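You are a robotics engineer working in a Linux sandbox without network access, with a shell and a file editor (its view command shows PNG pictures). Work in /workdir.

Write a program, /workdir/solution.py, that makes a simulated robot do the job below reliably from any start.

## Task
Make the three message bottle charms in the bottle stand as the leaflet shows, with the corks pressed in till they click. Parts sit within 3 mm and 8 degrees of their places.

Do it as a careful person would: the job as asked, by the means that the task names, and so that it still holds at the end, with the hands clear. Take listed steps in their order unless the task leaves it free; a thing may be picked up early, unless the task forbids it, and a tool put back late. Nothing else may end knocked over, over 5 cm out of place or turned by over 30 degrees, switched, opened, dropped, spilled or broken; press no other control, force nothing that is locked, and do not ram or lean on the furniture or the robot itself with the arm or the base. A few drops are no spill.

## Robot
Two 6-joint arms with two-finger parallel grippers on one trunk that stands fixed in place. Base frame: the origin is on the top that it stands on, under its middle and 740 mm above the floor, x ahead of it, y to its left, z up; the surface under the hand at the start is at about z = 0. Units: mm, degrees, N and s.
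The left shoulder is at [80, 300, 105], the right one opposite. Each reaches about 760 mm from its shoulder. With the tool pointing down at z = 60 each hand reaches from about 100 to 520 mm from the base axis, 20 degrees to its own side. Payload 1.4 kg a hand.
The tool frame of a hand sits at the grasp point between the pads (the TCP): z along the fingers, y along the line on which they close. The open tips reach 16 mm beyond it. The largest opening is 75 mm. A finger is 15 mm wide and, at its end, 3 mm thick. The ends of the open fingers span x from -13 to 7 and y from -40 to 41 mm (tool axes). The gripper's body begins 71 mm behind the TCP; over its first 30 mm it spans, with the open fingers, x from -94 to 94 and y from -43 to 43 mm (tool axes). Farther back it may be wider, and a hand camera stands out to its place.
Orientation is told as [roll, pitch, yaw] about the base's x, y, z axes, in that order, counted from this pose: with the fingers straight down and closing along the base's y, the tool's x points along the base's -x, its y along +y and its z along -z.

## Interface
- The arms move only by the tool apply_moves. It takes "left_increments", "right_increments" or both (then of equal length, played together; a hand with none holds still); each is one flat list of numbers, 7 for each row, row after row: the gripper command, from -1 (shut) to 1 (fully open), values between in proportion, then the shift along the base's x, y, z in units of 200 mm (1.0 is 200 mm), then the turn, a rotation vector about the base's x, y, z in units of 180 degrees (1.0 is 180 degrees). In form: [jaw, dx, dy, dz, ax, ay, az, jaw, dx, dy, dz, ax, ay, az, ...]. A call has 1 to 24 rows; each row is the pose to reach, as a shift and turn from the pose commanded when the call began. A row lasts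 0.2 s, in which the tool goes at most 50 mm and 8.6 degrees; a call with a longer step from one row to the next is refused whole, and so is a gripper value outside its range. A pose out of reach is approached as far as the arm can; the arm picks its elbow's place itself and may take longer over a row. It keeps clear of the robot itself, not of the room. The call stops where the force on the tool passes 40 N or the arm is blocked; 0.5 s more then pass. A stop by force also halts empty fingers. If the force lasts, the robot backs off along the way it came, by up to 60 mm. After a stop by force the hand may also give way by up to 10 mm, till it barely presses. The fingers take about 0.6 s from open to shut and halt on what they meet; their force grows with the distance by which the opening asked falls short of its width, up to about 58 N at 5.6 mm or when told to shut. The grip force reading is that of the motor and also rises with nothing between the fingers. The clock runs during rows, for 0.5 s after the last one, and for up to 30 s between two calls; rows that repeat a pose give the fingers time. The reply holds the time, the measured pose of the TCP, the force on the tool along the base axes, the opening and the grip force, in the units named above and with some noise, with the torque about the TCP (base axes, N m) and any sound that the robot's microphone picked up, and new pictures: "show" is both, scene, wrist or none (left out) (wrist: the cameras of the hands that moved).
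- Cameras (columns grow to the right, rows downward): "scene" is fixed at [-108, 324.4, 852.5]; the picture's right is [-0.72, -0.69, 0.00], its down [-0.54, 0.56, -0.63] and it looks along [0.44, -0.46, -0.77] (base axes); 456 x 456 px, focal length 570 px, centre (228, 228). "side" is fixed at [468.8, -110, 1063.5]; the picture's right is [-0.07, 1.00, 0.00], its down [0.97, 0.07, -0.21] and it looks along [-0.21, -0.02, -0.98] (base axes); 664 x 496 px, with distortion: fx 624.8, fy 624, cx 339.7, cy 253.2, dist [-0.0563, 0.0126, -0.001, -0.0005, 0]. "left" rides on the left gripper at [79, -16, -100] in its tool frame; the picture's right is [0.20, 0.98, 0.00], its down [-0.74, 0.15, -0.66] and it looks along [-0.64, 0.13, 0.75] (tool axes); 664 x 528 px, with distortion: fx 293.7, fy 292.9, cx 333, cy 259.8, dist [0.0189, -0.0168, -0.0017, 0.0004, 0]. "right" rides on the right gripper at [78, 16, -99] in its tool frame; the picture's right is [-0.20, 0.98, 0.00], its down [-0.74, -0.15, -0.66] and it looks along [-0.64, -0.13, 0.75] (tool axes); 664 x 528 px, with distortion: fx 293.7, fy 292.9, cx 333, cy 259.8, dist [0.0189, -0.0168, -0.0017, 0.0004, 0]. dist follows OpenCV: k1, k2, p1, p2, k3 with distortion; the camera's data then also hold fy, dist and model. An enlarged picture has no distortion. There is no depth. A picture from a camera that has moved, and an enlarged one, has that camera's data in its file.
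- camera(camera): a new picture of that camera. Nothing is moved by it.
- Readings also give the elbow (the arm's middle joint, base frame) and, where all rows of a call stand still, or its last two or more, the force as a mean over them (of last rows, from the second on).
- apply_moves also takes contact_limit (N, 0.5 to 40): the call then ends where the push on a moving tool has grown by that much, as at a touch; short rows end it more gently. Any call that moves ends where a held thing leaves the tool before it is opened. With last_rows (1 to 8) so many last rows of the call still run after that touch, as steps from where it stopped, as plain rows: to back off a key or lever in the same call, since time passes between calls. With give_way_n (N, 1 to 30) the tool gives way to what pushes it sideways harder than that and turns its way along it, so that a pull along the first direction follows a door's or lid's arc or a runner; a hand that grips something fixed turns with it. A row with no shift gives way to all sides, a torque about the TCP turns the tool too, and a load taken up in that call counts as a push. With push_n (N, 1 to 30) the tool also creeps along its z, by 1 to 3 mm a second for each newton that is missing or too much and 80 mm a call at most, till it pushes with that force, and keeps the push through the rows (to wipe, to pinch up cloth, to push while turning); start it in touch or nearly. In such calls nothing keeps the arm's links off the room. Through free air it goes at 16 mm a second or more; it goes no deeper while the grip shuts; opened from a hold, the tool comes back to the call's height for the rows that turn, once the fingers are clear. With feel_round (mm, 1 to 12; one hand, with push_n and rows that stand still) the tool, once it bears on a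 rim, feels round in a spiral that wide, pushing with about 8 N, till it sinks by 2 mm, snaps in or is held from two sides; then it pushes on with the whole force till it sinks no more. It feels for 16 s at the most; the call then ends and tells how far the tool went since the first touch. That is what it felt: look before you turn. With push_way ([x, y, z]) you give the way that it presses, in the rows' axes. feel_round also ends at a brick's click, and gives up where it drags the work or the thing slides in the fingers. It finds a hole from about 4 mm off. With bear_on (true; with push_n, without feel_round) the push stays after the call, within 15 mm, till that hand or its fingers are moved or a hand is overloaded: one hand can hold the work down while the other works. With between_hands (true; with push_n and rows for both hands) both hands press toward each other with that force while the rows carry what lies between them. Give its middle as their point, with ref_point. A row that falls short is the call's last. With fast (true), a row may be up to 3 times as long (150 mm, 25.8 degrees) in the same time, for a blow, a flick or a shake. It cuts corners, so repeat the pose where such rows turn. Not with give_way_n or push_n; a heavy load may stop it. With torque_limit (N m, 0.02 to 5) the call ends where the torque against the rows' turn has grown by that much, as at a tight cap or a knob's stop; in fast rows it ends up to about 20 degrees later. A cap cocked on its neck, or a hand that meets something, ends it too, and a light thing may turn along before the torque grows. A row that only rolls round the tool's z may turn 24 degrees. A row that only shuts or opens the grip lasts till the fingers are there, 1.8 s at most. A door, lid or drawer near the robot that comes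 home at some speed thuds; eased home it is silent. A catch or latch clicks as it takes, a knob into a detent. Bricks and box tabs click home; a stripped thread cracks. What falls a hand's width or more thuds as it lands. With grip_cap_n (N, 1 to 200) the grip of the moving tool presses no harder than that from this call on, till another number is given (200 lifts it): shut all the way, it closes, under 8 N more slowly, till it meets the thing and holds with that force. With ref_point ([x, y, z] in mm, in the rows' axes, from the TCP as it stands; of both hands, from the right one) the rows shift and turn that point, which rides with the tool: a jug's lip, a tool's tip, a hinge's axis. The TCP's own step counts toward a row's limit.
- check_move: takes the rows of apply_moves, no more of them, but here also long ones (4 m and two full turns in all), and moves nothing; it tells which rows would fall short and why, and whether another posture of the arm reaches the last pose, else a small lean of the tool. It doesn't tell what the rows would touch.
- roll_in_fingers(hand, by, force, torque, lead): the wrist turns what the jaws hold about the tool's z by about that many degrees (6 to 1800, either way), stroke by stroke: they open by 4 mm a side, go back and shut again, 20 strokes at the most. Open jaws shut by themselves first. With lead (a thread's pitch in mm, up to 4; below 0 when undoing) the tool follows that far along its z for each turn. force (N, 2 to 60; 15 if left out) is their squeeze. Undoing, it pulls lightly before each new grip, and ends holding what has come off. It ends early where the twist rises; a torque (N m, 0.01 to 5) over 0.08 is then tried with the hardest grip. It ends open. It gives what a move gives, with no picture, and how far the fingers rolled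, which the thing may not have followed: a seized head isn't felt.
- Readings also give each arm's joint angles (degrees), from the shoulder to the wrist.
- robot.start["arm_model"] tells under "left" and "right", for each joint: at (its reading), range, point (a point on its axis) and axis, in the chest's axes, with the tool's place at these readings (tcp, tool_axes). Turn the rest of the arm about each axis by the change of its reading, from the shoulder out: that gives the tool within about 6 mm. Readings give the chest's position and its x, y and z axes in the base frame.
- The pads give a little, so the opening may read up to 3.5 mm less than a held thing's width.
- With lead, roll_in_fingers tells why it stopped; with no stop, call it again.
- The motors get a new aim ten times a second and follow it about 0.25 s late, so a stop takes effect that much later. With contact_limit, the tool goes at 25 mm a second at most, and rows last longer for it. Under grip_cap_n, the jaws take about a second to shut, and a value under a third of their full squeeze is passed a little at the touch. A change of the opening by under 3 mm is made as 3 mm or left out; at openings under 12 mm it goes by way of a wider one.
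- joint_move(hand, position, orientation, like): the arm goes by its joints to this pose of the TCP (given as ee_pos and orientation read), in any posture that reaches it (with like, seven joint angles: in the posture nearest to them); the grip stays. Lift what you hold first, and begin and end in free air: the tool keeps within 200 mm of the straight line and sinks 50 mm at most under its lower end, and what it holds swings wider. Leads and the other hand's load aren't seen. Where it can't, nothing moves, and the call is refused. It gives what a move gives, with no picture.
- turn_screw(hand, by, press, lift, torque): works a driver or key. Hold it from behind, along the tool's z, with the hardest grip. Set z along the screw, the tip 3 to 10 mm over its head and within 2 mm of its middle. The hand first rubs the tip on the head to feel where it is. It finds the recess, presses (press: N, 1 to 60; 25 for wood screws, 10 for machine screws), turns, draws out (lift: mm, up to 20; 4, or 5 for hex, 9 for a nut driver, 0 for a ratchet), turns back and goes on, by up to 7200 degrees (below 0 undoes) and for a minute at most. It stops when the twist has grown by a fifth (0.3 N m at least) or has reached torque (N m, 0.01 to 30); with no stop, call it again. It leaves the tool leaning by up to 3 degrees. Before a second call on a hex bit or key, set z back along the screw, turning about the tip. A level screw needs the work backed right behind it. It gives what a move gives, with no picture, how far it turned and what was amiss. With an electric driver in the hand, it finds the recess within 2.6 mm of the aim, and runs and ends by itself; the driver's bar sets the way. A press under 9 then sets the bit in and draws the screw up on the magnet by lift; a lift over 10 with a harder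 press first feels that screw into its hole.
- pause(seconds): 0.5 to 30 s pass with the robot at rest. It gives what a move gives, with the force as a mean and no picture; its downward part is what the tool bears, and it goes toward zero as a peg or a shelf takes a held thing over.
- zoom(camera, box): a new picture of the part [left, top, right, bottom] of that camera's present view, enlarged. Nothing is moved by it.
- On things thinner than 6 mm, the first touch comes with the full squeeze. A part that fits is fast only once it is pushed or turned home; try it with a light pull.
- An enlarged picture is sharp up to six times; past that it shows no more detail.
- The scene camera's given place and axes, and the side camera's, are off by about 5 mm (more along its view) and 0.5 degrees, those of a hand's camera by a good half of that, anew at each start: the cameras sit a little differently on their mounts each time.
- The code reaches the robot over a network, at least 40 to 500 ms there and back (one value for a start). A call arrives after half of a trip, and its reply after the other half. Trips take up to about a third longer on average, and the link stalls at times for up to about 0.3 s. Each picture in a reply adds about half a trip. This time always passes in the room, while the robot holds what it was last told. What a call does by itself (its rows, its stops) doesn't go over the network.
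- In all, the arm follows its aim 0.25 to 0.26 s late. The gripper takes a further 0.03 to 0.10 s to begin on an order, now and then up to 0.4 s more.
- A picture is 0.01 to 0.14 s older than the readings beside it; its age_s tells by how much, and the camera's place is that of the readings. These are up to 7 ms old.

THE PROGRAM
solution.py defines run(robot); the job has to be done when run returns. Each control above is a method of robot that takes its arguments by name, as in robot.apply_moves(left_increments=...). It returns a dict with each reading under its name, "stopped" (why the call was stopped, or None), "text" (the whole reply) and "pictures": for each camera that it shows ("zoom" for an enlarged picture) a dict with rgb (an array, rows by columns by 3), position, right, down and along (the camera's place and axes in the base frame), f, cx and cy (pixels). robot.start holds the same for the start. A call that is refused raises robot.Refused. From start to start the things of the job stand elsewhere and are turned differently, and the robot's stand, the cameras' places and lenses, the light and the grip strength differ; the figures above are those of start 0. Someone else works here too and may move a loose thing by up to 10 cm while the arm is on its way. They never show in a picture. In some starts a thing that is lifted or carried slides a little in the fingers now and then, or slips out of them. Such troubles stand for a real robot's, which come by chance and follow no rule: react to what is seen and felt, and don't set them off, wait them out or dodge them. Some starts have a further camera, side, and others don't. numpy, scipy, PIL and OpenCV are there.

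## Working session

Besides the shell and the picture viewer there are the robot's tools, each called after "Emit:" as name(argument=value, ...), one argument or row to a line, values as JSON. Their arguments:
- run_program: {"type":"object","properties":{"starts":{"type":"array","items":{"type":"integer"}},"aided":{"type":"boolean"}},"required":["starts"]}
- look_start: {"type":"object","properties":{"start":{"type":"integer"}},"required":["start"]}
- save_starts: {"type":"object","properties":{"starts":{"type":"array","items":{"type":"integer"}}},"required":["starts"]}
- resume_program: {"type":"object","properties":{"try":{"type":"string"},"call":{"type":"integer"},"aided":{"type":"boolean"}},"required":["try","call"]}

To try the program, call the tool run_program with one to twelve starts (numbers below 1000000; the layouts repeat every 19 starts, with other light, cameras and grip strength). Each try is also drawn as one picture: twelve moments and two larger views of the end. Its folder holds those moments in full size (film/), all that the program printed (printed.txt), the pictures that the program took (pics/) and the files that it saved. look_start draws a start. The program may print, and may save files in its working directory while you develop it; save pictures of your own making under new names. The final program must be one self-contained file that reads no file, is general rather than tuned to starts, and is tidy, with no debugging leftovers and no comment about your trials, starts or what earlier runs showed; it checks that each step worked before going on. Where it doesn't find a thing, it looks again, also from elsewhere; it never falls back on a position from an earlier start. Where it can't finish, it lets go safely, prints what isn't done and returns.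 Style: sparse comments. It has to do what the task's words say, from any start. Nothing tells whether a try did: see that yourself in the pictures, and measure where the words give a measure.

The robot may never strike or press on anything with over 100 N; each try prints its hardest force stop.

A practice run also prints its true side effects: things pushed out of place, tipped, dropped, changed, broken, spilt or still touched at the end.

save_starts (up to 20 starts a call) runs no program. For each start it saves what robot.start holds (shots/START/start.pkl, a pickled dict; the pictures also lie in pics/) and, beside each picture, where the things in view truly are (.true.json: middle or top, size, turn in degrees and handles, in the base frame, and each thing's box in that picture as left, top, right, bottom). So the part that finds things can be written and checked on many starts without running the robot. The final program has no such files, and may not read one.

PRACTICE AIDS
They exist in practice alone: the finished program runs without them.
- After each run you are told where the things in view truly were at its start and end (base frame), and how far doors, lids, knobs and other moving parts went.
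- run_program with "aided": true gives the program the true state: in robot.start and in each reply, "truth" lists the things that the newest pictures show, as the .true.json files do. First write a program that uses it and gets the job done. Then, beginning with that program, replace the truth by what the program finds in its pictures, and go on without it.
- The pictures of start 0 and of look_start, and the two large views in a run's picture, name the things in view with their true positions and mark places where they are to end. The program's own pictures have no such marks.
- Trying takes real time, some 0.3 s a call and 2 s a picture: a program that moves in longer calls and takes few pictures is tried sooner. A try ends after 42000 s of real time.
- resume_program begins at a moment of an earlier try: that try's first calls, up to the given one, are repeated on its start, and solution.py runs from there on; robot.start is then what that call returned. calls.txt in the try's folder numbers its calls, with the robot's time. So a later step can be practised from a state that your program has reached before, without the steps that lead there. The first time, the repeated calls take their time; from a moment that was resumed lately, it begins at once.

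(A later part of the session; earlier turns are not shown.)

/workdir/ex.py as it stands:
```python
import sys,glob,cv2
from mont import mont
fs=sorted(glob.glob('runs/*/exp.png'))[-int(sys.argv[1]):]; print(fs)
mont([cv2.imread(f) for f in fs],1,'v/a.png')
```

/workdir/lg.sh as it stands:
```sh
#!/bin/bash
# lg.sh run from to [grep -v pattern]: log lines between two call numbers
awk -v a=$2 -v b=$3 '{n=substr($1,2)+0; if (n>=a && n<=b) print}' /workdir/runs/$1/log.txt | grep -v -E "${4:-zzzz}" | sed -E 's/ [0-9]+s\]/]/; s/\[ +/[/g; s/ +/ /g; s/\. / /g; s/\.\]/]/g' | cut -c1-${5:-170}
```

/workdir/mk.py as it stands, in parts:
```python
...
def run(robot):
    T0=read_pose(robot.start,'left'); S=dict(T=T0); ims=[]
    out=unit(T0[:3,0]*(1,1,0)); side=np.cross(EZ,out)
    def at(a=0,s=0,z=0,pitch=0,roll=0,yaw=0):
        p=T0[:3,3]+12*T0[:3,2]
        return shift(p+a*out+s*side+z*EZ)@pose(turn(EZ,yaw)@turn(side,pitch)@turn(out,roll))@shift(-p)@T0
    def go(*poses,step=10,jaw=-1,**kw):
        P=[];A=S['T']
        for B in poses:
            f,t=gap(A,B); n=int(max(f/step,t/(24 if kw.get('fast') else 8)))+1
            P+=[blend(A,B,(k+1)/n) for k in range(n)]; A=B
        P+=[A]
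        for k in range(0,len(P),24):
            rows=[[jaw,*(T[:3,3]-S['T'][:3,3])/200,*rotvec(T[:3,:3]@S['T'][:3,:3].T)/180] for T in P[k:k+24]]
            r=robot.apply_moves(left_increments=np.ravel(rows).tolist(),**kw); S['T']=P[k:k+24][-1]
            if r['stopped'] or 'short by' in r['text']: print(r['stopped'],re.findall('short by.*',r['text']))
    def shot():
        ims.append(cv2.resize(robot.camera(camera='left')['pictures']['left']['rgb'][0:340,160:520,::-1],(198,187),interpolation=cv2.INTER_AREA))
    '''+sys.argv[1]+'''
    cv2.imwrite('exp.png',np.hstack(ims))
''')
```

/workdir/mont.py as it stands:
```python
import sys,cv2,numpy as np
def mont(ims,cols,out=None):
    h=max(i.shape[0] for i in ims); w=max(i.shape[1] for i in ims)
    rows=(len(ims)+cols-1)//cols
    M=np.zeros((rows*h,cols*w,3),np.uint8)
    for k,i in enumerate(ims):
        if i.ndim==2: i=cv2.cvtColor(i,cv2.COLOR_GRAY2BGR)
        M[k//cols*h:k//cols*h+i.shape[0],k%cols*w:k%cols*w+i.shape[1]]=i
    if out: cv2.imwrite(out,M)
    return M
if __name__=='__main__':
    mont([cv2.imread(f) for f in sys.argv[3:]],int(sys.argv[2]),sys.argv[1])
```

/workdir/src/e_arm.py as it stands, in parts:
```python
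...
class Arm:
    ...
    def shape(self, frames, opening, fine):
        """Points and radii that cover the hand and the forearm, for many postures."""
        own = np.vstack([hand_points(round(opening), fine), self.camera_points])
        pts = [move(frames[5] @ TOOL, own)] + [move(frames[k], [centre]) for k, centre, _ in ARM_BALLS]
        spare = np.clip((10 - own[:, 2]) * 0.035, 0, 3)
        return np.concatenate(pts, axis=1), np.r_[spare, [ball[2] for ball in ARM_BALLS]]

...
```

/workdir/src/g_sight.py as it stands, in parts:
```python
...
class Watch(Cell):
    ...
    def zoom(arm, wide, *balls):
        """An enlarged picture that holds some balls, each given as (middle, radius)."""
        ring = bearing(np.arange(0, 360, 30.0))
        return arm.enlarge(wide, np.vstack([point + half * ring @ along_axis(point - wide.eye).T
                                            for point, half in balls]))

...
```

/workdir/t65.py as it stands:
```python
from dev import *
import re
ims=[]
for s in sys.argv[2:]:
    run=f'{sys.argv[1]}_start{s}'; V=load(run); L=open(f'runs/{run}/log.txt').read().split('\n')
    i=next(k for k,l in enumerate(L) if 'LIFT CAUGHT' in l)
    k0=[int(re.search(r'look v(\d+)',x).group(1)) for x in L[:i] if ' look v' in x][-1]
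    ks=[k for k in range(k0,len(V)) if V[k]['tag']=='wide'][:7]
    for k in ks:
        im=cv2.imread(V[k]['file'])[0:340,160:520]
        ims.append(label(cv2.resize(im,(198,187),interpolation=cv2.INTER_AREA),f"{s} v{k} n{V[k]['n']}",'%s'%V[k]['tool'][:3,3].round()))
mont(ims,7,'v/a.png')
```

Emit:
resume_program(
  try="041_start241",
  call=179,
)

```text
start 241: the program ran to its end; ended at 342 s after 10 calls; force stops 0; side effects: vial is still touched; picture: runs/044_start241/film.png
truly, at the start (base frame, mm): charm bottle middle [420.0, -13.0, 10.0], turned 89.0 degrees; pink glass pearl middle [223.0, -369.0, 7.0], turned -2.0 degrees; blue paper scroll middle [271.0, -566.0, 23.0], turned 58.0 degrees; charm bottle middle [382.0, 181.0, 10.0], turned 179.0 degrees; yellow glass pearl middle [288.0, -461.0, 15.0], turned 153.0 degrees; green paper scroll middle [225.0, -415.0, 23.0], turned 165.0 degrees; charm bottle middle [262.0, 120.0, 37.0], turned -113.0 degrees; teal glass pearl middle [240.0, -571.0, 15.0], turned -61.0 degrees; red paper scroll middle [237.0, -494.0, 23.0], turned -18.0 degrees; cork stopper middle [402.0, 86.0, 10.0], turned -101.0 degrees; cork stopper middle [466.0, -57.0, 10.0], turned 8.0 degrees; cork stopper middle [209.0, 125.0, 18.0], turned 39.0 degrees; bottle charm leaflet middle [521.0, -321.0, 133.0], turned -91.0 degrees; floral fabric middle [288.0, 280.0, 22.0], its own corners [[221.0, 370.0, 5.0], [161.0, 274.0, 0.0], [300.0, 191.0, 24.0], [410.0, 196.0, 1.0]], 23% lying open; bottle stand middle [217.0, -247.0, 11.0], turned -90.0 degrees; purple paper scroll middle [317.0, -527.0, 23.0], turned -90.0 degrees
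truly, at the end (base frame, mm): charm bottle middle [217.0, -247.0, 41.0], turned -179.0 degrees; pink glass pearl middle [223.0, -369.0, 7.0], turned -2.0 degrees; blue paper scroll middle [271.0, -566.0, 23.0], turned 58.0 degrees; charm bottle middle [382.0, 127.0, 89.0], turned 178.0 degrees; yellow glass pearl middle [288.0, -461.0, 15.0], turned 153.0 degrees; green paper scroll middle [225.0, -415.0, 23.0], turned 165.0 degrees; charm bottle middle [217.0, -191.0, 41.0], turned -173.0 degrees; teal glass pearl middle [240.0, -571.0, 15.0], turned -61.0 degrees; red paper scroll middle [237.0, -494.0, 23.0], turned -18.0 degrees; cork stopper middle [402.0, 86.0, 10.0], turned -101.0 degrees; cork stopper middle [466.0, -57.0, 10.0], turned 8.0 degrees; cork stopper middle [209.0, 125.0, 18.0], turned 39.0 degrees; bottle board middle [257.0, 8.0, 10.0], turned -90.0 degrees; floral fabric middle [290.0, 279.0, 22.0], its own corners [[221.0, 371.0, 6.0], [161.0, 274.0, 0.0], [311.0, 180.0, 25.0], [411.0, 195.0, 1.0]], 24% lying open; bottle stand middle [217.0, -247.0, 11.0], turned -90.0 degrees; bottle charm leaflet middle [521.0, -321.0, 133.0], turned -91.0 degrees
```

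Emit:
resume_program(
  try="041_start336",
  call=206,
)

```text
start 336: the program ran to its end; ended at 352 s after 10 calls; force stops 0; side effects: vial is still touched; picture: runs/045_start336/film.png
truly, at the start (base frame, mm): charm bottle middle [420.0, -13.0, 10.0], turned 89.0 degrees; blue paper scroll middle [271.0, -566.0, 23.0], turned 58.0 degrees; charm bottle middle [382.0, 181.0, 10.0], turned 179.0 degrees; yellow glass pearl middle [288.0, -461.0, 15.0], turned 153.0 degrees; green paper scroll middle [225.0, -415.0, 23.0], turned 165.0 degrees; charm bottle middle [262.0, 120.0, 37.0], turned -113.0 degrees; teal glass pearl middle [240.0, -571.0, 15.0], turned -61.0 degrees; red paper scroll middle [237.0, -494.0, 23.0], turned -18.0 degrees; cork stopper middle [402.0, 86.0, 10.0], turned -101.0 degrees; cork stopper middle [466.0, -57.0, 10.0], turned 8.0 degrees; cork stopper middle [209.0, 125.0, 18.0], turned 39.0 degrees; bottle charm leaflet middle [521.0, -321.0, 133.0], turned -91.0 degrees; floral fabric middle [288.0, 280.0, 22.0], its own corners [[221.0, 370.0, 5.0], [161.0, 274.0, 0.0], [300.0, 191.0, 24.0], [410.0, 196.0, 1.0]], 23% lying open; bottle stand middle [217.0, -247.0, 11.0], turned -90.0 degrees; purple paper scroll middle [317.0, -527.0, 23.0], turned -90.0 degrees; scroll board middle [257.0, -502.0, 9.0], turned -90.0 degrees
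truly, at the end (base frame, mm): charm bottle middle [217.0, -247.0, 41.0], turned -179.0 degrees; blue paper scroll middle [271.0, -566.0, 23.0], turned 58.0 degrees; charm bottle middle [380.0, 130.0, 87.0], turned 177.0 degrees; yellow glass pearl middle [288.0, -461.0, 15.0], turned 153.0 degrees; green paper scroll middle [225.0, -415.0, 23.0], turned 165.0 degrees; charm bottle middle [217.0, -191.0, 41.0], turned -173.0 degrees; teal glass pearl middle [240.0, -571.0, 15.0], turned -61.0 degrees; red paper scroll middle [237.0, -494.0, 23.0], turned -18.0 degrees; cork stopper middle [402.0, 86.0, 10.0], turned -101.0 degrees; cork stopper middle [466.0, -57.0, 10.0], turned 8.0 degrees; cork stopper middle [209.0, 125.0, 18.0], turned 39.0 degrees; bottle board middle [257.0, 8.0, 10.0], turned -90.0 degrees; floral fabric middle [289.0, 281.0, 22.0], its own corners [[221.0, 370.0, 5.0], [161.0, 274.0, 0.0], [302.0, 188.0, 22.0], [414.0, 201.0, 2.0]], 23% lying open; bottle stand middle [217.0, -247.0, 11.0], turned -90.0 degrees; bottle charm leaflet middle [521.0, -321.0, 133.0], turned -91.0 degrees; black glass pearl middle [207.0, -477.0, 18.0], turned -90.0 degrees
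```

Emit:
resume_program(
  try="041_start260",
  call=173,
)

```text
start 260: the program ran to its end; ended at 342 s after 10 calls; force stops 0; side effects: vial is still touched; picture: runs/046_start260/film.png
truly, at the start (base frame, mm): charm bottle middle [420.0, -13.0, 10.0], turned 89.0 degrees; pink glass pearl middle [223.0, -369.0, 7.0], turned -2.0 degrees; blue paper scroll middle [271.0, -566.0, 23.0], turned 58.0 degrees; charm bottle middle [382.0, 181.0, 10.0], turned 179.0 degrees; yellow glass pearl middle [288.0, -461.0, 15.0], turned 153.0 degrees; green paper scroll middle [225.0, -415.0, 23.0], turned 165.0 degrees; charm bottle middle [262.0, 120.0, 37.0], turned -113.0 degrees; teal glass pearl middle [240.0, -571.0, 15.0], turned -61.0 degrees; red paper scroll middle [237.0, -494.0, 23.0], turned -18.0 degrees; cork stopper middle [402.0, 86.0, 10.0], turned -101.0 degrees; cork stopper middle [466.0, -57.0, 10.0], turned 8.0 degrees; cork stopper middle [209.0, 125.0, 18.0], turned 39.0 degrees; bottle charm leaflet middle [521.0, -321.0, 133.0], turned -91.0 degrees; floral fabric middle [288.0, 280.0, 22.0], its own corners [[221.0, 371.0, 5.0], [161.0, 274.0, 0.0], [300.0, 191.0, 23.0], [410.0, 196.0, 1.0]], 23% lying open; bottle stand middle [217.0, -247.0, 11.0], turned -90.0 degrees; purple paper scroll middle [317.0, -527.0, 23.0], turned -90.0 degrees
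truly, at the end (base frame, mm): charm bottle middle [217.0, -247.0, 41.0], turned -179.0 degrees; pink glass pearl middle [223.0, -369.0, 7.0], turned -2.0 degrees; blue paper scroll middle [271.0, -566.0, 23.0], turned 58.0 degrees; charm bottle middle [382.0, 128.0, 88.0], turned 178.0 degrees; yellow glass pearl middle [288.0, -461.0, 15.0], turned 153.0 degrees; green paper scroll middle [225.0, -415.0, 23.0], turned 165.0 degrees; charm bottle middle [217.0, -191.0, 41.0], turned -172.0 degrees; teal glass pearl middle [240.0, -571.0, 15.0], turned -61.0 degrees; red paper scroll middle [237.0, -494.0, 23.0], turned -18.0 degrees; cork stopper middle [402.0, 86.0, 10.0], turned -101.0 degrees; cork stopper middle [466.0, -57.0, 10.0], turned 8.0 degrees; cork stopper middle [209.0, 125.0, 18.0], turned 39.0 degrees; bottle board middle [257.0, 8.0, 10.0], turned -90.0 degrees; floral fabric middle [289.0, 280.0, 22.0], its own corners [[221.0, 371.0, 6.0], [161.0, 274.0, 0.0], [302.0, 188.0, 22.0], [415.0, 199.0, 2.0]], 23% lying open; bottle stand middle [217.0, -247.0, 11.0], turned -90.0 degrees; bottle charm leaflet middle [521.0, -321.0, 133.0], turned -91.0 degrees
```

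Emit:
resume_program(
  try="041_start279",
  call=164,
)

```text
start 279: the program ran to its end; ended at 321 s after 10 calls; force stops 0; side effects: vial is still touched; picture: runs/047_start279/film.png
truly, at the start (base frame, mm): charm bottle middle [420.0, -13.0, 10.0], turned 89.0 degrees; pink glass pearl middle [223.0, -369.0, 7.0], turned -2.0 degrees; blue paper scroll middle [271.0, -566.0, 23.0], turned 58.0 degrees; charm bottle middle [382.0, 181.0, 10.0], turned 179.0 degrees; yellow glass pearl middle [288.0, -461.0, 15.0], turned 153.0 degrees; green paper scroll middle [225.0, -415.0, 23.0], turned 165.0 degrees; charm bottle middle [262.0, 120.0, 37.0], turned -113.0 degrees; teal glass pearl middle [240.0, -571.0, 15.0], turned -61.0 degrees; red paper scroll middle [237.0, -494.0, 23.0], turned -18.0 degrees; cork stopper middle [402.0, 86.0, 10.0], turned -101.0 degrees; cork stopper middle [466.0, -57.0, 10.0], turned 8.0 degrees; cork stopper middle [209.0, 125.0, 18.0], turned 39.0 degrees; bottle charm leaflet middle [521.0, -321.0, 133.0], turned -91.0 degrees; floral fabric middle [288.0, 280.0, 22.0], its own corners [[221.0, 370.0, 6.0], [161.0, 274.0, 0.0], [300.0, 191.0, 24.0], [410.0, 196.0, 1.0]], 23% lying open; bottle stand middle [217.0, -247.0, 11.0], turned -90.0 degrees; purple paper scroll middle [317.0, -527.0, 23.0], turned -90.0 degrees
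truly, at the end (base frame, mm): charm bottle middle [217.0, -246.0, 41.0], turned -141.0 degrees; pink glass pearl middle [223.0, -369.0, 7.0], turned -2.0 degrees; blue paper scroll middle [271.0, -566.0, 23.0], turned 58.0 degrees; charm bottle middle [383.0, 128.0, 91.0], turned 179.0 degrees; yellow glass pearl middle [288.0, -461.0, 15.0], turned 153.0 degrees; green paper scroll middle [225.0, -415.0, 23.0], turned 165.0 degrees; charm bottle middle [217.0, -191.0, 41.0], turned -168.0 degrees; teal glass pearl middle [240.0, -571.0, 15.0], turned -61.0 degrees; red paper scroll middle [237.0, -494.0, 23.0], turned -18.0 degrees; cork stopper middle [402.0, 86.0, 10.0], turned -101.0 degrees; cork stopper middle [466.0, -57.0, 10.0], turned 8.0 degrees; cork stopper middle [209.0, 125.0, 18.0], turned 39.0 degrees; floral fabric middle [296.0, 253.0, 26.0], its own corners [[223.0, 372.0, 1.0], [153.0, 277.0, 0.0], [333.0, 128.0, 31.0], [414.0, 133.0, 2.0]], 24% lying open; bottle board middle [257.0, 8.0, 10.0], turned -90.0 degrees; bottle stand middle [217.0, -247.0, 11.0], turned -90.0 degrees; bottle charm leaflet middle [521.0, -321.0, 133.0], turned -91.0 degrees
```

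```bash
cd /workdir; python3 ex.py 4
```

```text
['runs/044_start241/exp.png', 'runs/045_start336/exp.png', 'runs/046_start260/exp.png', 'runs/047_start279/exp.png']
```

View /workdir/v/a.png

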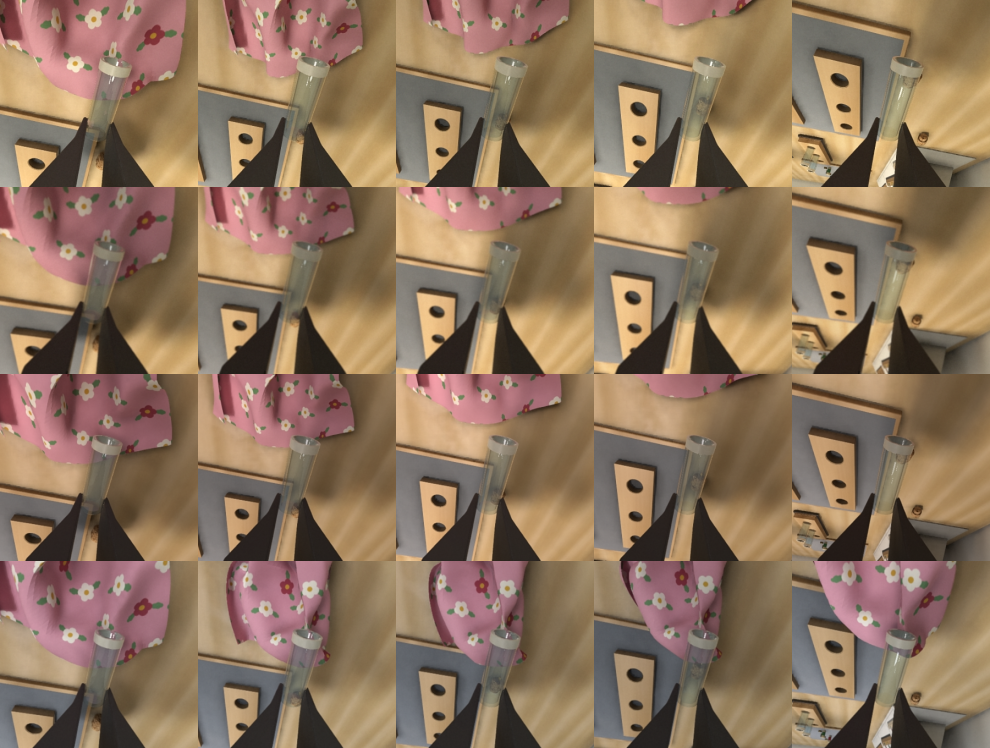

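```bash
cd /workdir; python3 mk.py "go(at(z=42)); shot(); go(at(z=92)); shot(); go(at(z=70),at(z=100),at(z=70),at(z=100),at(z=70),at(z=100),at(z=92),step=35); shot(); go(at(z=60),at(z=110),at(z=110),at(z=60),at(z=110),at(z=110),at(z=92),step=140,fast=True); shot(); go(at(z=92,a=-25)); shot()"
```

```text
(no output)
```

Emit:
resume_program(
  try="041_start279",
  call=164,
)

```text
start 279: the program ran to its end; ended at 323 s after 10 calls; force stops 0; side effects: vial is still touched; picture: runs/048_start279/film.png
truly, at the start (base frame, mm): charm bottle middle [420.0, -13.0, 10.0], turned 89.0 degrees; pink glass pearl middle [223.0, -369.0, 7.0], turned -2.0 degrees; blue paper scroll middle [271.0, -566.0, 23.0], turned 58.0 degrees; charm bottle middle [382.0, 181.0, 10.0], turned 179.0 degrees; yellow glass pearl middle [288.0, -461.0, 15.0], turned 153.0 degrees; green paper scroll middle [225.0, -415.0, 23.0], turned 165.0 degrees; charm bottle middle [262.0, 120.0, 37.0], turned -113.0 degrees; teal glass pearl middle [240.0, -571.0, 15.0], turned -61.0 degrees; red paper scroll middle [237.0, -494.0, 23.0], turned -18.0 degrees; cork stopper middle [402.0, 86.0, 10.0], turned -101.0 degrees; cork stopper middle [466.0, -57.0, 10.0], turned 8.0 degrees; cork stopper middle [209.0, 125.0, 18.0], turned 39.0 degrees; bottle charm leaflet middle [521.0, -321.0, 133.0], turned -91.0 degrees; floral fabric middle [288.0, 280.0, 22.0], its own corners [[221.0, 370.0, 6.0], [161.0, 274.0, 0.0], [300.0, 191.0, 24.0], [410.0, 196.0, 1.0]], 23% lying open; bottle stand middle [217.0, -247.0, 11.0], turned -90.0 degrees; purple paper scroll middle [317.0, -527.0, 23.0], turned -90.0 degrees
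truly, at the end (base frame, mm): charm bottle middle [217.0, -246.0, 41.0], turned -141.0 degrees; pink glass pearl middle [223.0, -369.0, 7.0], turned -2.0 degrees; blue paper scroll middle [271.0, -566.0, 23.0], turned 58.0 degrees; charm bottle middle [384.0, 156.0, 104.0], turned 179.0 degrees; yellow glass pearl middle [288.0, -461.0, 15.0], turned 153.0 degrees; green paper scroll middle [225.0, -415.0, 23.0], turned 165.0 degrees; charm bottle middle [217.0, -191.0, 41.0], turned -168.0 degrees; teal glass pearl middle [240.0, -571.0, 15.0], turned -61.0 degrees; red paper scroll middle [237.0, -494.0, 23.0], turned -18.0 degrees; cork stopper middle [402.0, 86.0, 10.0], turned -101.0 degrees; cork stopper middle [466.0, -57.0, 10.0], turned 8.0 degrees; cork stopper middle [209.0, 125.0, 18.0], turned 39.0 degrees; floral fabric middle [296.0, 259.0, 28.0], its own corners [[222.0, 372.0, 3.0], [155.0, 275.0, 0.0], [375.0, 122.0, 15.0], [409.0, 149.0, 0.0]], 22% lying open; bottle board middle [257.0, 8.0, 10.0], turned -90.0 degrees; bottle stand middle [217.0, -247.0, 11.0], turned -90.0 degrees; bottle charm leaflet middle [521.0, -321.0, 133.0], turned -91.0 degrees
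```

```bash
cd /workdir; python3 mk.py "go(at(z=42)); shot(); go(at(z=92)); shot(); go(at(z=100,pitch=45)); shot(); go(at(z=110,pitch=70)); shot(); go(at(z=92,a=-25)); shot()"
```

```text
(no output)
```

Emit:
resume_program(
  try="041_start279",
  call=164,
)

```text
start 279: the program ran to its end; ended at 323 s after 10 calls; force stops 0; side effects: vial is still touched; picture: runs/049_start279/film.png
truly, at the start (base frame, mm): charm bottle middle [420.0, -13.0, 10.0], turned 89.0 degrees; pink glass pearl middle [223.0, -369.0, 7.0], turned -2.0 degrees; blue paper scroll middle [271.0, -566.0, 23.0], turned 58.0 degrees; charm bottle middle [382.0, 181.0, 10.0], turned 179.0 degrees; yellow glass pearl middle [288.0, -461.0, 15.0], turned 153.0 degrees; green paper scroll middle [225.0, -415.0, 23.0], turned 165.0 degrees; charm bottle middle [262.0, 120.0, 37.0], turned -113.0 degrees; teal glass pearl middle [240.0, -571.0, 15.0], turned -61.0 degrees; red paper scroll middle [237.0, -494.0, 23.0], turned -18.0 degrees; cork stopper middle [402.0, 86.0, 10.0], turned -101.0 degrees; cork stopper middle [466.0, -57.0, 10.0], turned 8.0 degrees; cork stopper middle [209.0, 125.0, 18.0], turned 39.0 degrees; bottle charm leaflet middle [521.0, -321.0, 133.0], turned -91.0 degrees; floral fabric middle [288.0, 280.0, 22.0], its own corners [[221.0, 370.0, 6.0], [161.0, 274.0, 0.0], [300.0, 191.0, 24.0], [410.0, 196.0, 1.0]], 23% lying open; bottle stand middle [217.0, -247.0, 11.0], turned -90.0 degrees; purple paper scroll middle [317.0, -527.0, 23.0], turned -90.0 degrees
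truly, at the end (base frame, mm): charm bottle middle [217.0, -246.0, 41.0], turned -141.0 degrees; pink glass pearl middle [223.0, -369.0, 7.0], turned -2.0 degrees; blue paper scroll middle [271.0, -566.0, 23.0], turned 58.0 degrees; charm bottle middle [383.0, 155.0, 103.0], turned 179.0 degrees; yellow glass pearl middle [288.0, -461.0, 15.0], turned 153.0 degrees; green paper scroll middle [225.0, -415.0, 23.0], turned 165.0 degrees; charm bottle middle [217.0, -191.0, 41.0], turned -168.0 degrees; teal glass pearl middle [240.0, -571.0, 15.0], turned -61.0 degrees; red paper scroll middle [237.0, -494.0, 23.0], turned -18.0 degrees; cork stopper middle [402.0, 86.0, 10.0], turned -101.0 degrees; cork stopper middle [466.0, -57.0, 10.0], turned 8.0 degrees; cork stopper middle [209.0, 125.0, 18.0], turned 39.0 degrees; floral fabric middle [291.0, 266.0, 28.0], its own corners [[221.0, 371.0, 4.0], [159.0, 274.0, 0.0], [321.0, 148.0, 32.0], [399.0, 157.0, 0.0]], 22% lying open; bottle board middle [257.0, 8.0, 10.0], turned -90.0 degrees; bottle stand middle [217.0, -247.0, 11.0], turned -90.0 degrees; bottle charm leaflet middle [521.0, -321.0, 133.0], turned -91.0 degrees
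```

```bash
cd /workdir; python3 mk.py "go(at(z=42)); shot(); go(at(z=92)); shot(); go(at(z=120)); shot(); go(at(z=150)); shot(); go(at(z=180)); shot()"
```

```text
(no output)
```

Emit:
resume_program(
  try="041_start279",
  call=164,
)

```text
start 279: the program ran to its end; ended at 321 s after 10 calls; force stops 0; side effects: cover fabric was pushed out of place; vial is still touched; picture: runs/050_start279/film.png
truly, at the start (base frame, mm): charm bottle middle [420.0, -13.0, 10.0], turned 89.0 degrees; pink glass pearl middle [223.0, -369.0, 7.0], turned -2.0 degrees; blue paper scroll middle [271.0, -566.0, 23.0], turned 58.0 degrees; charm bottle middle [382.0, 181.0, 10.0], turned 179.0 degrees; yellow glass pearl middle [288.0, -461.0, 15.0], turned 153.0 degrees; green paper scroll middle [225.0, -415.0, 23.0], turned 165.0 degrees; charm bottle middle [262.0, 120.0, 37.0], turned -113.0 degrees; teal glass pearl middle [240.0, -571.0, 15.0], turned -61.0 degrees; red paper scroll middle [237.0, -494.0, 23.0], turned -18.0 degrees; cork stopper middle [402.0, 86.0, 10.0], turned -101.0 degrees; cork stopper middle [466.0, -57.0, 10.0], turned 8.0 degrees; cork stopper middle [209.0, 125.0, 18.0], turned 39.0 degrees; bottle charm leaflet middle [521.0, -321.0, 133.0], turned -91.0 degrees; floral fabric middle [288.0, 280.0, 22.0], its own corners [[221.0, 370.0, 6.0], [161.0, 274.0, 0.0], [300.0, 191.0, 24.0], [410.0, 196.0, 1.0]], 23% lying open; bottle stand middle [217.0, -247.0, 11.0], turned -90.0 degrees; purple paper scroll middle [317.0, -527.0, 23.0], turned -90.0 degrees
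truly, at the end (base frame, mm): charm bottle middle [217.0, -246.0, 41.0], turned -141.0 degrees; pink glass pearl middle [223.0, -369.0, 7.0], turned -2.0 degrees; blue paper scroll middle [271.0, -566.0, 23.0], turned 58.0 degrees; charm bottle middle [382.0, 180.0, 153.0], turned 179.0 degrees; yellow glass pearl middle [288.0, -461.0, 15.0], turned 153.0 degrees; green paper scroll middle [225.0, -415.0, 23.0], turned 165.0 degrees; charm bottle middle [217.0, -191.0, 41.0], turned -168.0 degrees; teal glass pearl middle [240.0, -571.0, 15.0], turned -61.0 degrees; red paper scroll middle [237.0, -494.0, 23.0], turned -18.0 degrees; cork stopper middle [402.0, 86.0, 10.0], turned -101.0 degrees; cork stopper middle [466.0, -57.0, 10.0], turned 8.0 degrees; cork stopper middle [209.0, 125.0, 18.0], turned 39.0 degrees; floral fabric middle [298.0, 264.0, 42.0], its own corners [[222.0, 372.0, 3.0], [156.0, 275.0, 0.0], [394.0, 122.0, 59.0], [413.0, 170.0, 61.0]], 24% lying open; bottle board middle [257.0, 8.0, 10.0], turned -90.0 degrees; bottle stand middle [217.0, -247.0, 11.0], turned -90.0 degrees; bottle charm leaflet middle [521.0, -321.0, 133.0], turned -91.0 degrees
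None ['short by 9.0 mm and 0.0 degrees)']
None ['short by 6.0 mm and 0.0 degrees)']
```

```bash
cd /workdir; python3 ex.py 3
```

```text
['runs/048_start279/exp.png', 'runs/049_start279/exp.png', 'runs/050_start279/exp.png']
```

View /workdir/v/a.png

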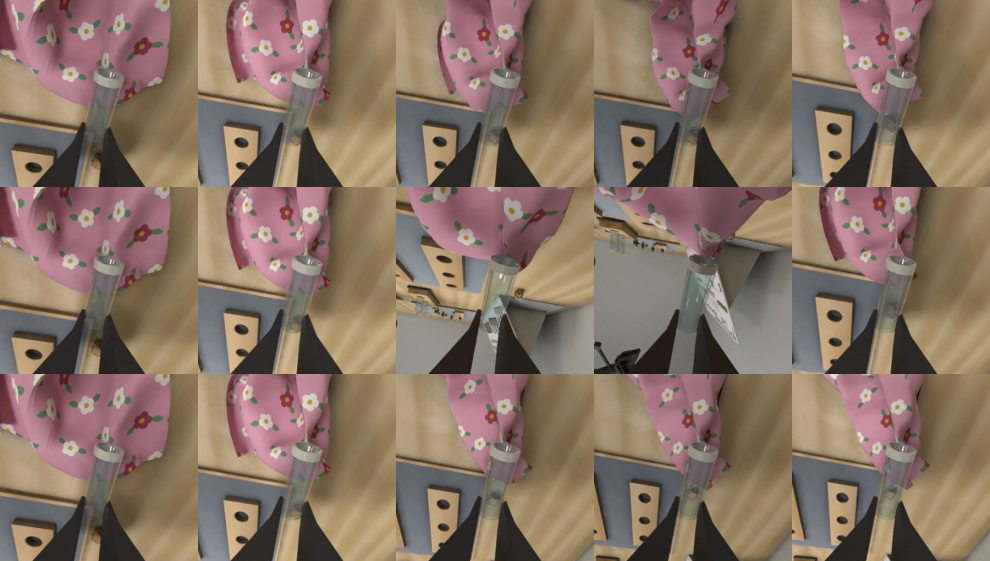

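```bash
cd /workdir; ./lg.sh 041_start279 140 260 "line|seated|command" 150 | head -70
```

```text
[144] jaw 35.5 {} 35.0 0.1
[147] look v65 right [-26 -14 29 85 -15 49] ['st'] inno [0.81 0.17]
[148] PEER 1 v66 slant 0 []
[148] follow f38 bottle [216 -245.7 40.8] [0 0.01 1 ] 
[148] BEGIN install bottle 2 clock 271.9
[151] look v67 left [-22 20 -5 79 12 95] ['bo'] inno [1.7 0.17]
[152] seen f39 bottle [380.2 181.5 10.5] [0.01 1 0.02] q0.80 c0.79 m0.008 k1.0 
[153] NOT f40 cork [336.6 95.8 25.7] [0.16 -0.68 -0.71] q0.42 c0.59 m0.008 k0.0 
[153] PLAN bottle [380 181 10] [0.01 1 0.01] left relay cost 158 at [22 0 12] lean -90 open 33.5 fab 11 22s
[154] jaw 33.5 {} 34.1 0.1
[156] look v70 left [-30 22 1 66 1 57] ['bo'] inno [1.07 0.11]
[157] follow f41 bottle [380.4 181.1 9.9] [0.01 1 0.01] 
[158] NOT f42 cork [324.4 92.7 22.9] [0.18 -0.68 -0.72] q0.37 c0.60 m0.007 k0.0 
[159] NOT f43 cork [301.6 91.3 21.4] [-0.96 -0.28 0.06] q0.26 c0.44 m0.007 k-0.4 
[164] jaw 0 {'grip_cap_n': 35} 19.2 34.6
[167] look v74 left [-30 22 1 66 1 58] ['bo'] inno [0.53 0.16]
[167] same place? [2.22 0.4 ]
[167] LIFT CAUGHT fab 11
[169] look v75 left [-31 19 6 65 0 100] ['bo'] inno [1.06 0.16]
[170] gauge f44 bottle [409.3 162.7 54.3] [0.7 0.71 -0 ] q0.62 at [20.9 0.3 9.8] ax [1 -0.01 -0 ] 
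[175] jaw 27.5 {} 27.3 0.0
[177] look v77 left [-31 19 7 64 0 101] ['bo'] inno [0.71 0.22]
[178] follow f45 bottle [408.4 163.1 11.1] [0.7 0.71 0.02] 
[178] PLAN bottle [408 163 10] [0.7 0.71 0 ] left relay cost 114 at [12 0 12] lean -90 open 27.5 fab 23 7s
[179] jaw 27.5 {} 27.3 0.0
[181] look v79 left [-31 27 -6 75 -1 100] ['bo'] inno [0.93 0.13]
[182] follow f46 bottle [408.5 163.1 10.3] [0.69 0.73 -0 ] 
[187] jaw 0 {'grip_cap_n': 35} 18.9 34.4
[190] look v81 left [-31 28 -6 75 -1 100] ['bo'] inno [1.01 0.22]
[190] same place? [3.06 0.49]
[190] LIFT alone fab 23
[193] look v82 left [-57 52 -48 71 2 -86] ['bo'] inno [1.24 0.07]
[194] gauge f47 bottle [300.5 -173.8 55.1] [-0.91 -0.42 -0.01] q0.57 at [11.1 0.3 10 ] ax [1 0.01 0.01] 
[196] look v84 left [-58 54 -51 77 -1 -108] ['bo'] inno [0.58 0.16]
[197] gauge f48 bottle [300.3 -180.4 50.9] [-0.7 -0.72 0.01] q0.59 at [11.1 0.4 10.2] ax [1 0.01 0.01] 
[202] jaw 27.5 {} 27.9 0.0
[204] look v86 left [-58 55 -52 78 -1 -108] ['bo'] inno [1.54 0.17]
[205] follow f49 bottle [303 -185.3 9.7] [-0.7 -0.71 -0 ] 
[205] PLAN bottle [303 -185 10] [-0.7 -0.71 0 ] right up cost 56 at [-12.8 -0 23.6] lean -56 open 33.5 fab 353 2s
[207] jaw 33.5 {} 35.0 0.1
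[209] look v88 right [10 -19 46 37 -24 -26] ['bo'] inno [0.48 0.13]
[210] follow f50 bottle [303.5 -184.6 10 ] [-0.7 -0.71 -0.01] 
[215] jaw 0 {'grip_cap_n': 35} 18.9 34.2
[218] look v90 right [11 12 33 61 -54 71] ['bo'] inno [1.15 0.14]
[219] gauge f51 bottle [257.9 -87.5 80.1] [-0.03 0 1 ] q0.68 at [-12.7 -0.6 23.2] ax [0.83 -0.01 -0.56] 
[224] jaw 35.5 {} 36.0 0.1
[226] look v92 right [11 13 33 63 -53 71] ['bo'] inno [0.63 0.1 ]
[227] follow f52 bottle [254.6 -88.7 38 ] [-0 0 1] 
[227] PLAN bottle [254 -88 37] [-0 0 1] right home cost 2 at [0 0 27] lean 0 open 33.5 fab 222 0s
[228] jaw 33.5 {} 32.9 0.1
[230] look v94 right [46 13 4 73 0 3] ['bo'] inno [0.43 0.17]
[231] follow f53 bottle [254.5 -88.7 37.7] [-0 0 1] 
[236] jaw 0 {'grip_cap_n': 35} 19.2 34.2
[239] look v96 right [-4 -15 31 75 1 11] ['sc', 'st'] inno [0.27 0.16]
[240] gauge f54 bottle [216.6 -303.1 84.9] [-0 -0.01 1 ] q0.58 at [-0.5 -0.8 26.2] ax [-0 -0.01 -1 ] 
[243] look v98 right [-4 -15 36 70 1 13] ['sc', 'st'] inno [0.56 0.16]
[244] gauge f55 bottle [216.3 -302.5 62.9] [0 -0 1] q0.58 at [-0.5 -0.9 26.2] ax [-0 -0.01 -1 ] 
[251] jaw 35.5 {} 35.0 0.0
[254] look v100 right [-24 -8 20 84 -8 21] ['sc', 'st'] inno [0.73 0.09]
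[255] PEER 2 v101 slant 8 []
[255] follow f56 bottle [216.3 -302.4 41.1] [0.02 -0 1 ] 
[256] END
```

```bash
cd /workdir; python3 - <<'E'
s=open('mk.py').read()
s=s.replace("""    def shot():""","""    def close(box=(270,85,380,173)):
        ims.append(cv2.resize(robot.zoom(camera='left',box=list(box))['pictures']['zoom']['rgb'][:,:,::-1],(330,264),interpolation=cv2.INTER_AREA))
    def shot():""")
s=s.replace("cv2.imwrite('exp.png',np.hstack(ims))","cv2.imwrite('exp.png',np.hstack([cv2.resize(i,(int(i.shape[1]*ims[0].shape[0]/i.shape[0]),ims[0].shape[0])) for i in ims]))")
open('mk.py','w').write(s)
E
python3 mk.py "B=(310,105,420,193); close(B); go(at(z=10)); close(B); go(at(z=42)); close(B); go(at(z=92)); close(B)"
```

```text
(no output)
```

Emit:
resume_program(
  try="041_start279",
  call=164,
)

```text
start 279: the program ran to its end; ended at 317 s after 7 calls; force stops 0; side effects: vial is still touched; picture: runs/051_start279/film.png
truly, at the start (base frame, mm): charm bottle middle [420.0, -13.0, 10.0], turned 89.0 degrees; pink glass pearl middle [223.0, -369.0, 7.0], turned -2.0 degrees; blue paper scroll middle [271.0, -566.0, 23.0], turned 58.0 degrees; charm bottle middle [382.0, 181.0, 10.0], turned 179.0 degrees; yellow glass pearl middle [288.0, -461.0, 15.0], turned 153.0 degrees; green paper scroll middle [225.0, -415.0, 23.0], turned 165.0 degrees; charm bottle middle [262.0, 120.0, 37.0], turned -113.0 degrees; teal glass pearl middle [240.0, -571.0, 15.0], turned -61.0 degrees; red paper scroll middle [237.0, -494.0, 23.0], turned -18.0 degrees; cork stopper middle [402.0, 86.0, 10.0], turned -101.0 degrees; cork stopper middle [466.0, -57.0, 10.0], turned 8.0 degrees; cork stopper middle [209.0, 125.0, 18.0], turned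 39.0 degrees; bottle charm leaflet middle [521.0, -321.0, 133.0], turned -91.0 degrees; floral fabric middle [288.0, 280.0, 22.0], its own corners [[221.0, 370.0, 6.0], [161.0, 274.0, 0.0], [300.0, 191.0, 24.0], [410.0, 196.0, 1.0]], 23% lying open; bottle stand middle [217.0, -247.0, 11.0], turned -90.0 degrees; purple paper scroll middle [317.0, -527.0, 23.0], turned -90.0 degrees
truly, at the end (base frame, mm): charm bottle middle [217.0, -246.0, 41.0], turned -141.0 degrees; pink glass pearl middle [223.0, -369.0, 7.0], turned -2.0 degrees; blue paper scroll middle [271.0, -566.0, 23.0], turned 58.0 degrees; charm bottle middle [383.0, 180.0, 101.0], turned 179.0 degrees; yellow glass pearl middle [288.0, -461.0, 15.0], turned 153.0 degrees; green paper scroll middle [225.0, -415.0, 23.0], turned 165.0 degrees; charm bottle middle [217.0, -191.0, 41.0], turned -168.0 degrees; teal glass pearl middle [240.0, -571.0, 15.0], turned -61.0 degrees; red paper scroll middle [237.0, -494.0, 23.0], turned -18.0 degrees; cork stopper middle [402.0, 86.0, 10.0], turned -101.0 degrees; cork stopper middle [466.0, -57.0, 10.0], turned 8.0 degrees; cork stopper middle [209.0, 125.0, 18.0], turned 39.0 degrees; floral fabric middle [291.0, 276.0, 28.0], its own corners [[221.0, 371.0, 5.0], [161.0, 274.0, 0.0], [320.0, 163.0, 31.0], [413.0, 183.0, 0.0]], 22% lying open; bottle board middle [257.0, 8.0, 10.0], turned -90.0 degrees; bottle stand middle [217.0, -247.0, 11.0], turned -90.0 degrees; bottle charm leaflet middle [521.0, -321.0, 133.0], turned -91.0 degrees
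```

```bash
cd /workdir; python3 ex.py 1
```

```text
['runs/051_start279/exp.png']
```

View /workdir/v/a.png

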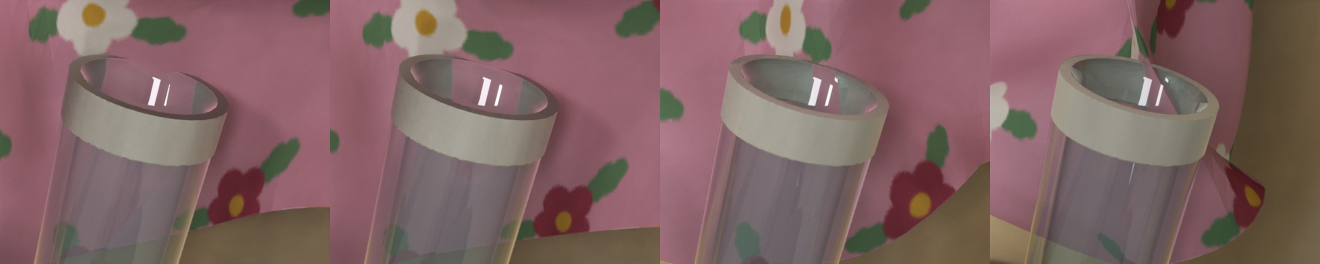

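```bash
cd /workdir; ./lg.sh 041_start241 165 300 "line|seated|command|NOT|look|follow|jaw" 130 | head -30; echo;  ./lg.sh 041_start336 190 300 "line|seated|command|NOT|look|follow|jaw" 130 | head -20; python3 t65.py 041 241 336 260 279 203
```

```text
[168] seen f35 bottle [380.4 181.5 7.8] [-0.04 1 0.07] q0.63 c0.77 m0.019 k1.0 
[168] PLAN bottle [380 181 10] [-0.02 1 0.01] left relay cost 149 at [22 0 12] lean -90 open 33.5 fab 12 18s
[182] same place? [0.81 0.25]
[182] LIFT CAUGHT fab 12
[185] gauge f38 bottle [407.6 160.9 51.2] [0.71 0.7 0.01] q0.61 at [22.8 -0.2 10.5] ax [1 0.01 -0.01] 
[193] PLAN bottle [407 161 10] [0.71 0.7 0.01] left relay cost 107 at [12 0 12] lean -90 open 33.5 fab 21 6s
[205] same place? [2.15 0.34]
[205] LIFT CAUGHT fab 21
[208] gauge f41 bottle [433 156.3 53.8] [0.7 0.71 -0 ] q0.65 at [11.7 -0.3 11.7] ax [1 -0 0] 
[216] PLAN bottle [428 162 10] [0.73 0.68 -0 ] left relay cost 106 at [18.4 -0 7.4] lean 104 open 27.5 fab 22 7s
[230] same place? [2.3 0.32]
[230] LIFT alone fab 22
[234] gauge f45 bottle [300.6 -176.5 53.8] [-0.9 -0.43 0.01] q0.57 at [18.8 -0.7 7.6] ax [-0.97 -0 0.23] 
[242] PLAN bottle [304 -186 10] [-0.9 -0.44 -0 ] right up cost 59 at [4.2 0 10 ] lean -48 open 33.5 fab 342 4s
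[256] gauge f48 bottle [304.9 -15.5 91.9] [-0.01 0.01 1 ] q0.75 at [5.4 -0.1 9.5] ax [0.74 0 -0.67] 
[264] PLAN bottle [303 -17 49] [-0 0 1] right home cost 2 at [3.3 0 26.7] lean 10 open 33.5 fab 177 0s
[278] gauge f51 bottle [216.6 -301.3 85.4] [0 0 1] q0.51 at [2.7 -0.4 27.2] ax [-0.18 0.01 -0.98] 
[282] gauge f52 bottle [215.6 -302.1 62.9] [-0 -0 1] q0.57 at [2.8 -0.4 27.1] ax [-0.18 0.01 -0.98] 
[291] PEER 2 v104 slant 0 []
[292] END

[190] TEXT head pan, tilt: [-19.7, 65.0]
[192] PEER 1 v76 slant 0 []
[192] BEGIN install bottle 2 clock 311.9
[193] TEXT head pan, tilt: [-19.7, 65.0]
[194] TEXT head pan, tilt: [-19.7, 65.0]
[196] seen f44 bottle [378.8 181.6 9.4] [0.05 1 0.01] q0.61 c0.76 m0.017 k1.0 
[196] PLAN bottle [379 181 10] [0.05 1 0 ] left relay cost 158 at [22 0 12] lean -90 open 33.5 fab 10 9s
[197] TEXT head pan, tilt: [-19.7, 65.0]
[198] TEXT head pan, tilt: [-19.7, 65.0]
[199] TEXT head pan, tilt: [-19.7, 65.0]
[202] TEXT head pan, tilt: [-19.7, 65.0]
[203] TEXT head pan, tilt: [-19.7, 65.0]
[204] TEXT head pan, tilt: [-19.7, 65.0]
[205] TEXT head pan, tilt: [-19.7, 65.0]
[206] TEXT head pan, tilt: [-19.7, 65.0]
[207] TEXT head pan, tilt: [-19.7, 65.0]
[208] TEXT head pan, tilt: [-19.7, 65.0]
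[209] same place? [3.7 0.43]
[209] LIFT CAUGHT fab 10
[210] TEXT head pan, tilt: [-19.7, 65.0]
```

View /workdir/v/a.png

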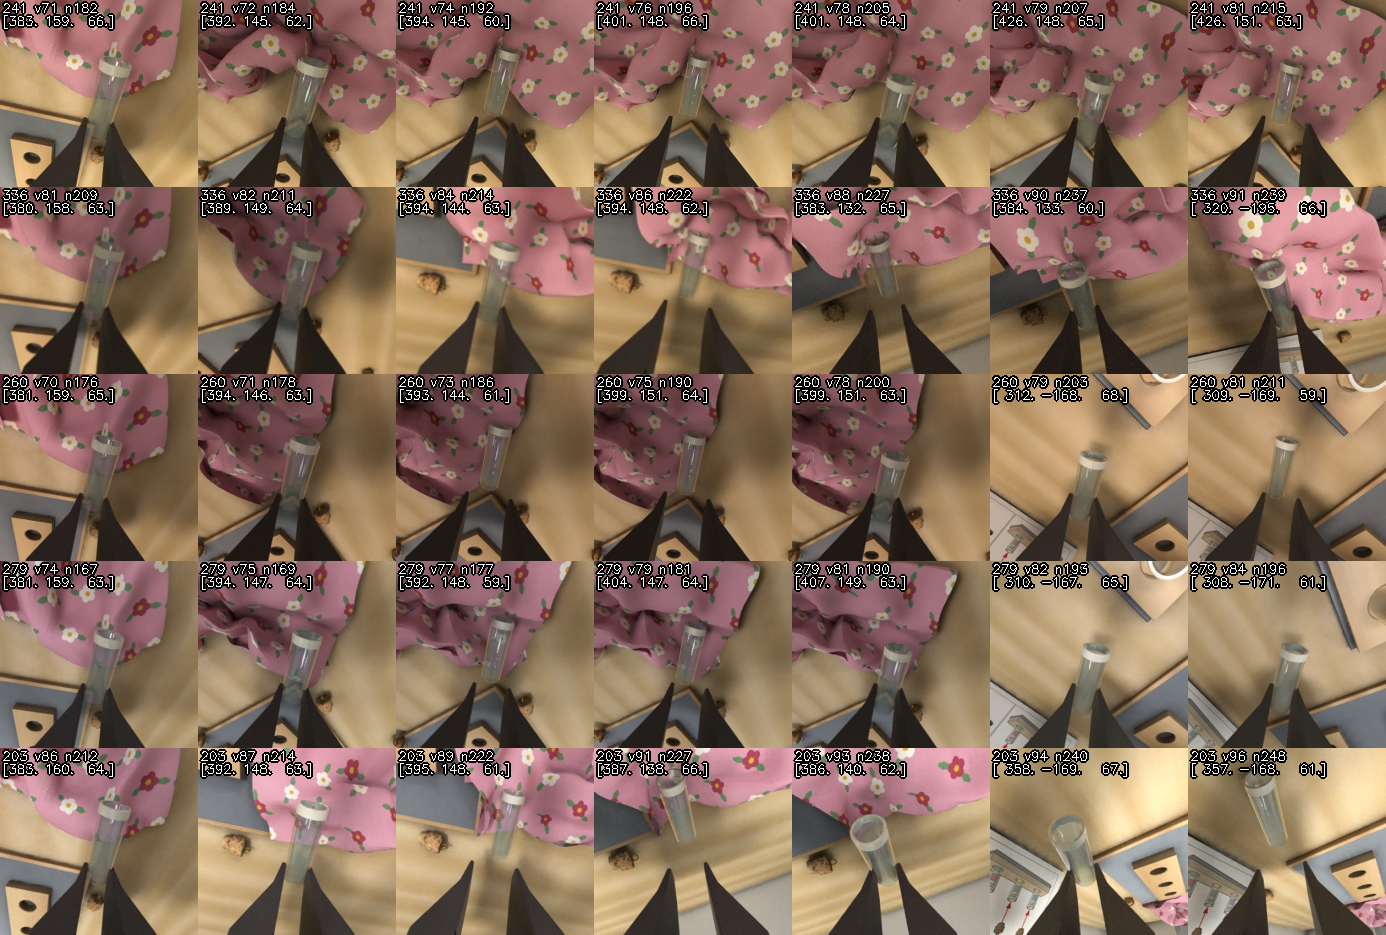

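```bash
cd /workdir; python3 mk.py "go(at(z=42)); shot(); go(at(z=60,s=35)); shot(); go(at(z=60,s=-35)); shot(); go(at(z=60,a=35)); shot(); go(at(z=92)); shot()"
```

```text
(no output)
```

Emit:
resume_program(
  try="041_start279",
  call=164,
)

```text
start 279: the program ran to its end; ended at 322 s after 10 calls; force stops 0; side effects: vial is still touched; picture: runs/052_start279/film.png
truly, at the start (base frame, mm): charm bottle middle [420.0, -13.0, 10.0], turned 89.0 degrees; pink glass pearl middle [223.0, -369.0, 7.0], turned -2.0 degrees; blue paper scroll middle [271.0, -566.0, 23.0], turned 58.0 degrees; charm bottle middle [382.0, 181.0, 10.0], turned 179.0 degrees; yellow glass pearl middle [288.0, -461.0, 15.0], turned 153.0 degrees; green paper scroll middle [225.0, -415.0, 23.0], turned 165.0 degrees; charm bottle middle [262.0, 120.0, 37.0], turned -113.0 degrees; teal glass pearl middle [240.0, -571.0, 15.0], turned -61.0 degrees; red paper scroll middle [237.0, -494.0, 23.0], turned -18.0 degrees; cork stopper middle [402.0, 86.0, 10.0], turned -101.0 degrees; cork stopper middle [466.0, -57.0, 10.0], turned 8.0 degrees; cork stopper middle [209.0, 125.0, 18.0], turned 39.0 degrees; bottle charm leaflet middle [521.0, -321.0, 133.0], turned -91.0 degrees; floral fabric middle [288.0, 280.0, 22.0], its own corners [[221.0, 370.0, 6.0], [161.0, 274.0, 0.0], [300.0, 191.0, 24.0], [410.0, 196.0, 1.0]], 23% lying open; bottle stand middle [217.0, -247.0, 11.0], turned -90.0 degrees; purple paper scroll middle [317.0, -527.0, 23.0], turned -90.0 degrees
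truly, at the end (base frame, mm): charm bottle middle [217.0, -246.0, 41.0], turned -141.0 degrees; pink glass pearl middle [223.0, -369.0, 7.0], turned -2.0 degrees; blue paper scroll middle [271.0, -566.0, 23.0], turned 58.0 degrees; charm bottle middle [383.0, 181.0, 103.0], turned 179.0 degrees; yellow glass pearl middle [288.0, -461.0, 15.0], turned 153.0 degrees; green paper scroll middle [225.0, -415.0, 23.0], turned 165.0 degrees; charm bottle middle [217.0, -191.0, 41.0], turned -168.0 degrees; teal glass pearl middle [240.0, -571.0, 15.0], turned -61.0 degrees; red paper scroll middle [237.0, -494.0, 23.0], turned -18.0 degrees; cork stopper middle [402.0, 86.0, 10.0], turned -101.0 degrees; cork stopper middle [466.0, -57.0, 10.0], turned 8.0 degrees; cork stopper middle [209.0, 125.0, 18.0], turned 39.0 degrees; floral fabric middle [291.0, 274.0, 28.0], its own corners [[221.0, 371.0, 5.0], [160.0, 274.0, 0.0], [317.0, 156.0, 29.0], [410.0, 178.0, 2.0]], 23% lying open; bottle board middle [257.0, 8.0, 10.0], turned -90.0 degrees; bottle stand middle [217.0, -247.0, 11.0], turned -90.0 degrees; bottle charm leaflet middle [521.0, -321.0, 133.0], turned -91.0 degrees
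```

```bash
cd /workdir; python3 mk.py "go(at(z=42)); shot(); go(at(z=70,roll=45)); shot(); go(at(z=70,roll=-45)); shot(); go(at(z=60,pitch=-35)); shot(); go(at(z=92)); shot()"
```

```text
(no output)
```

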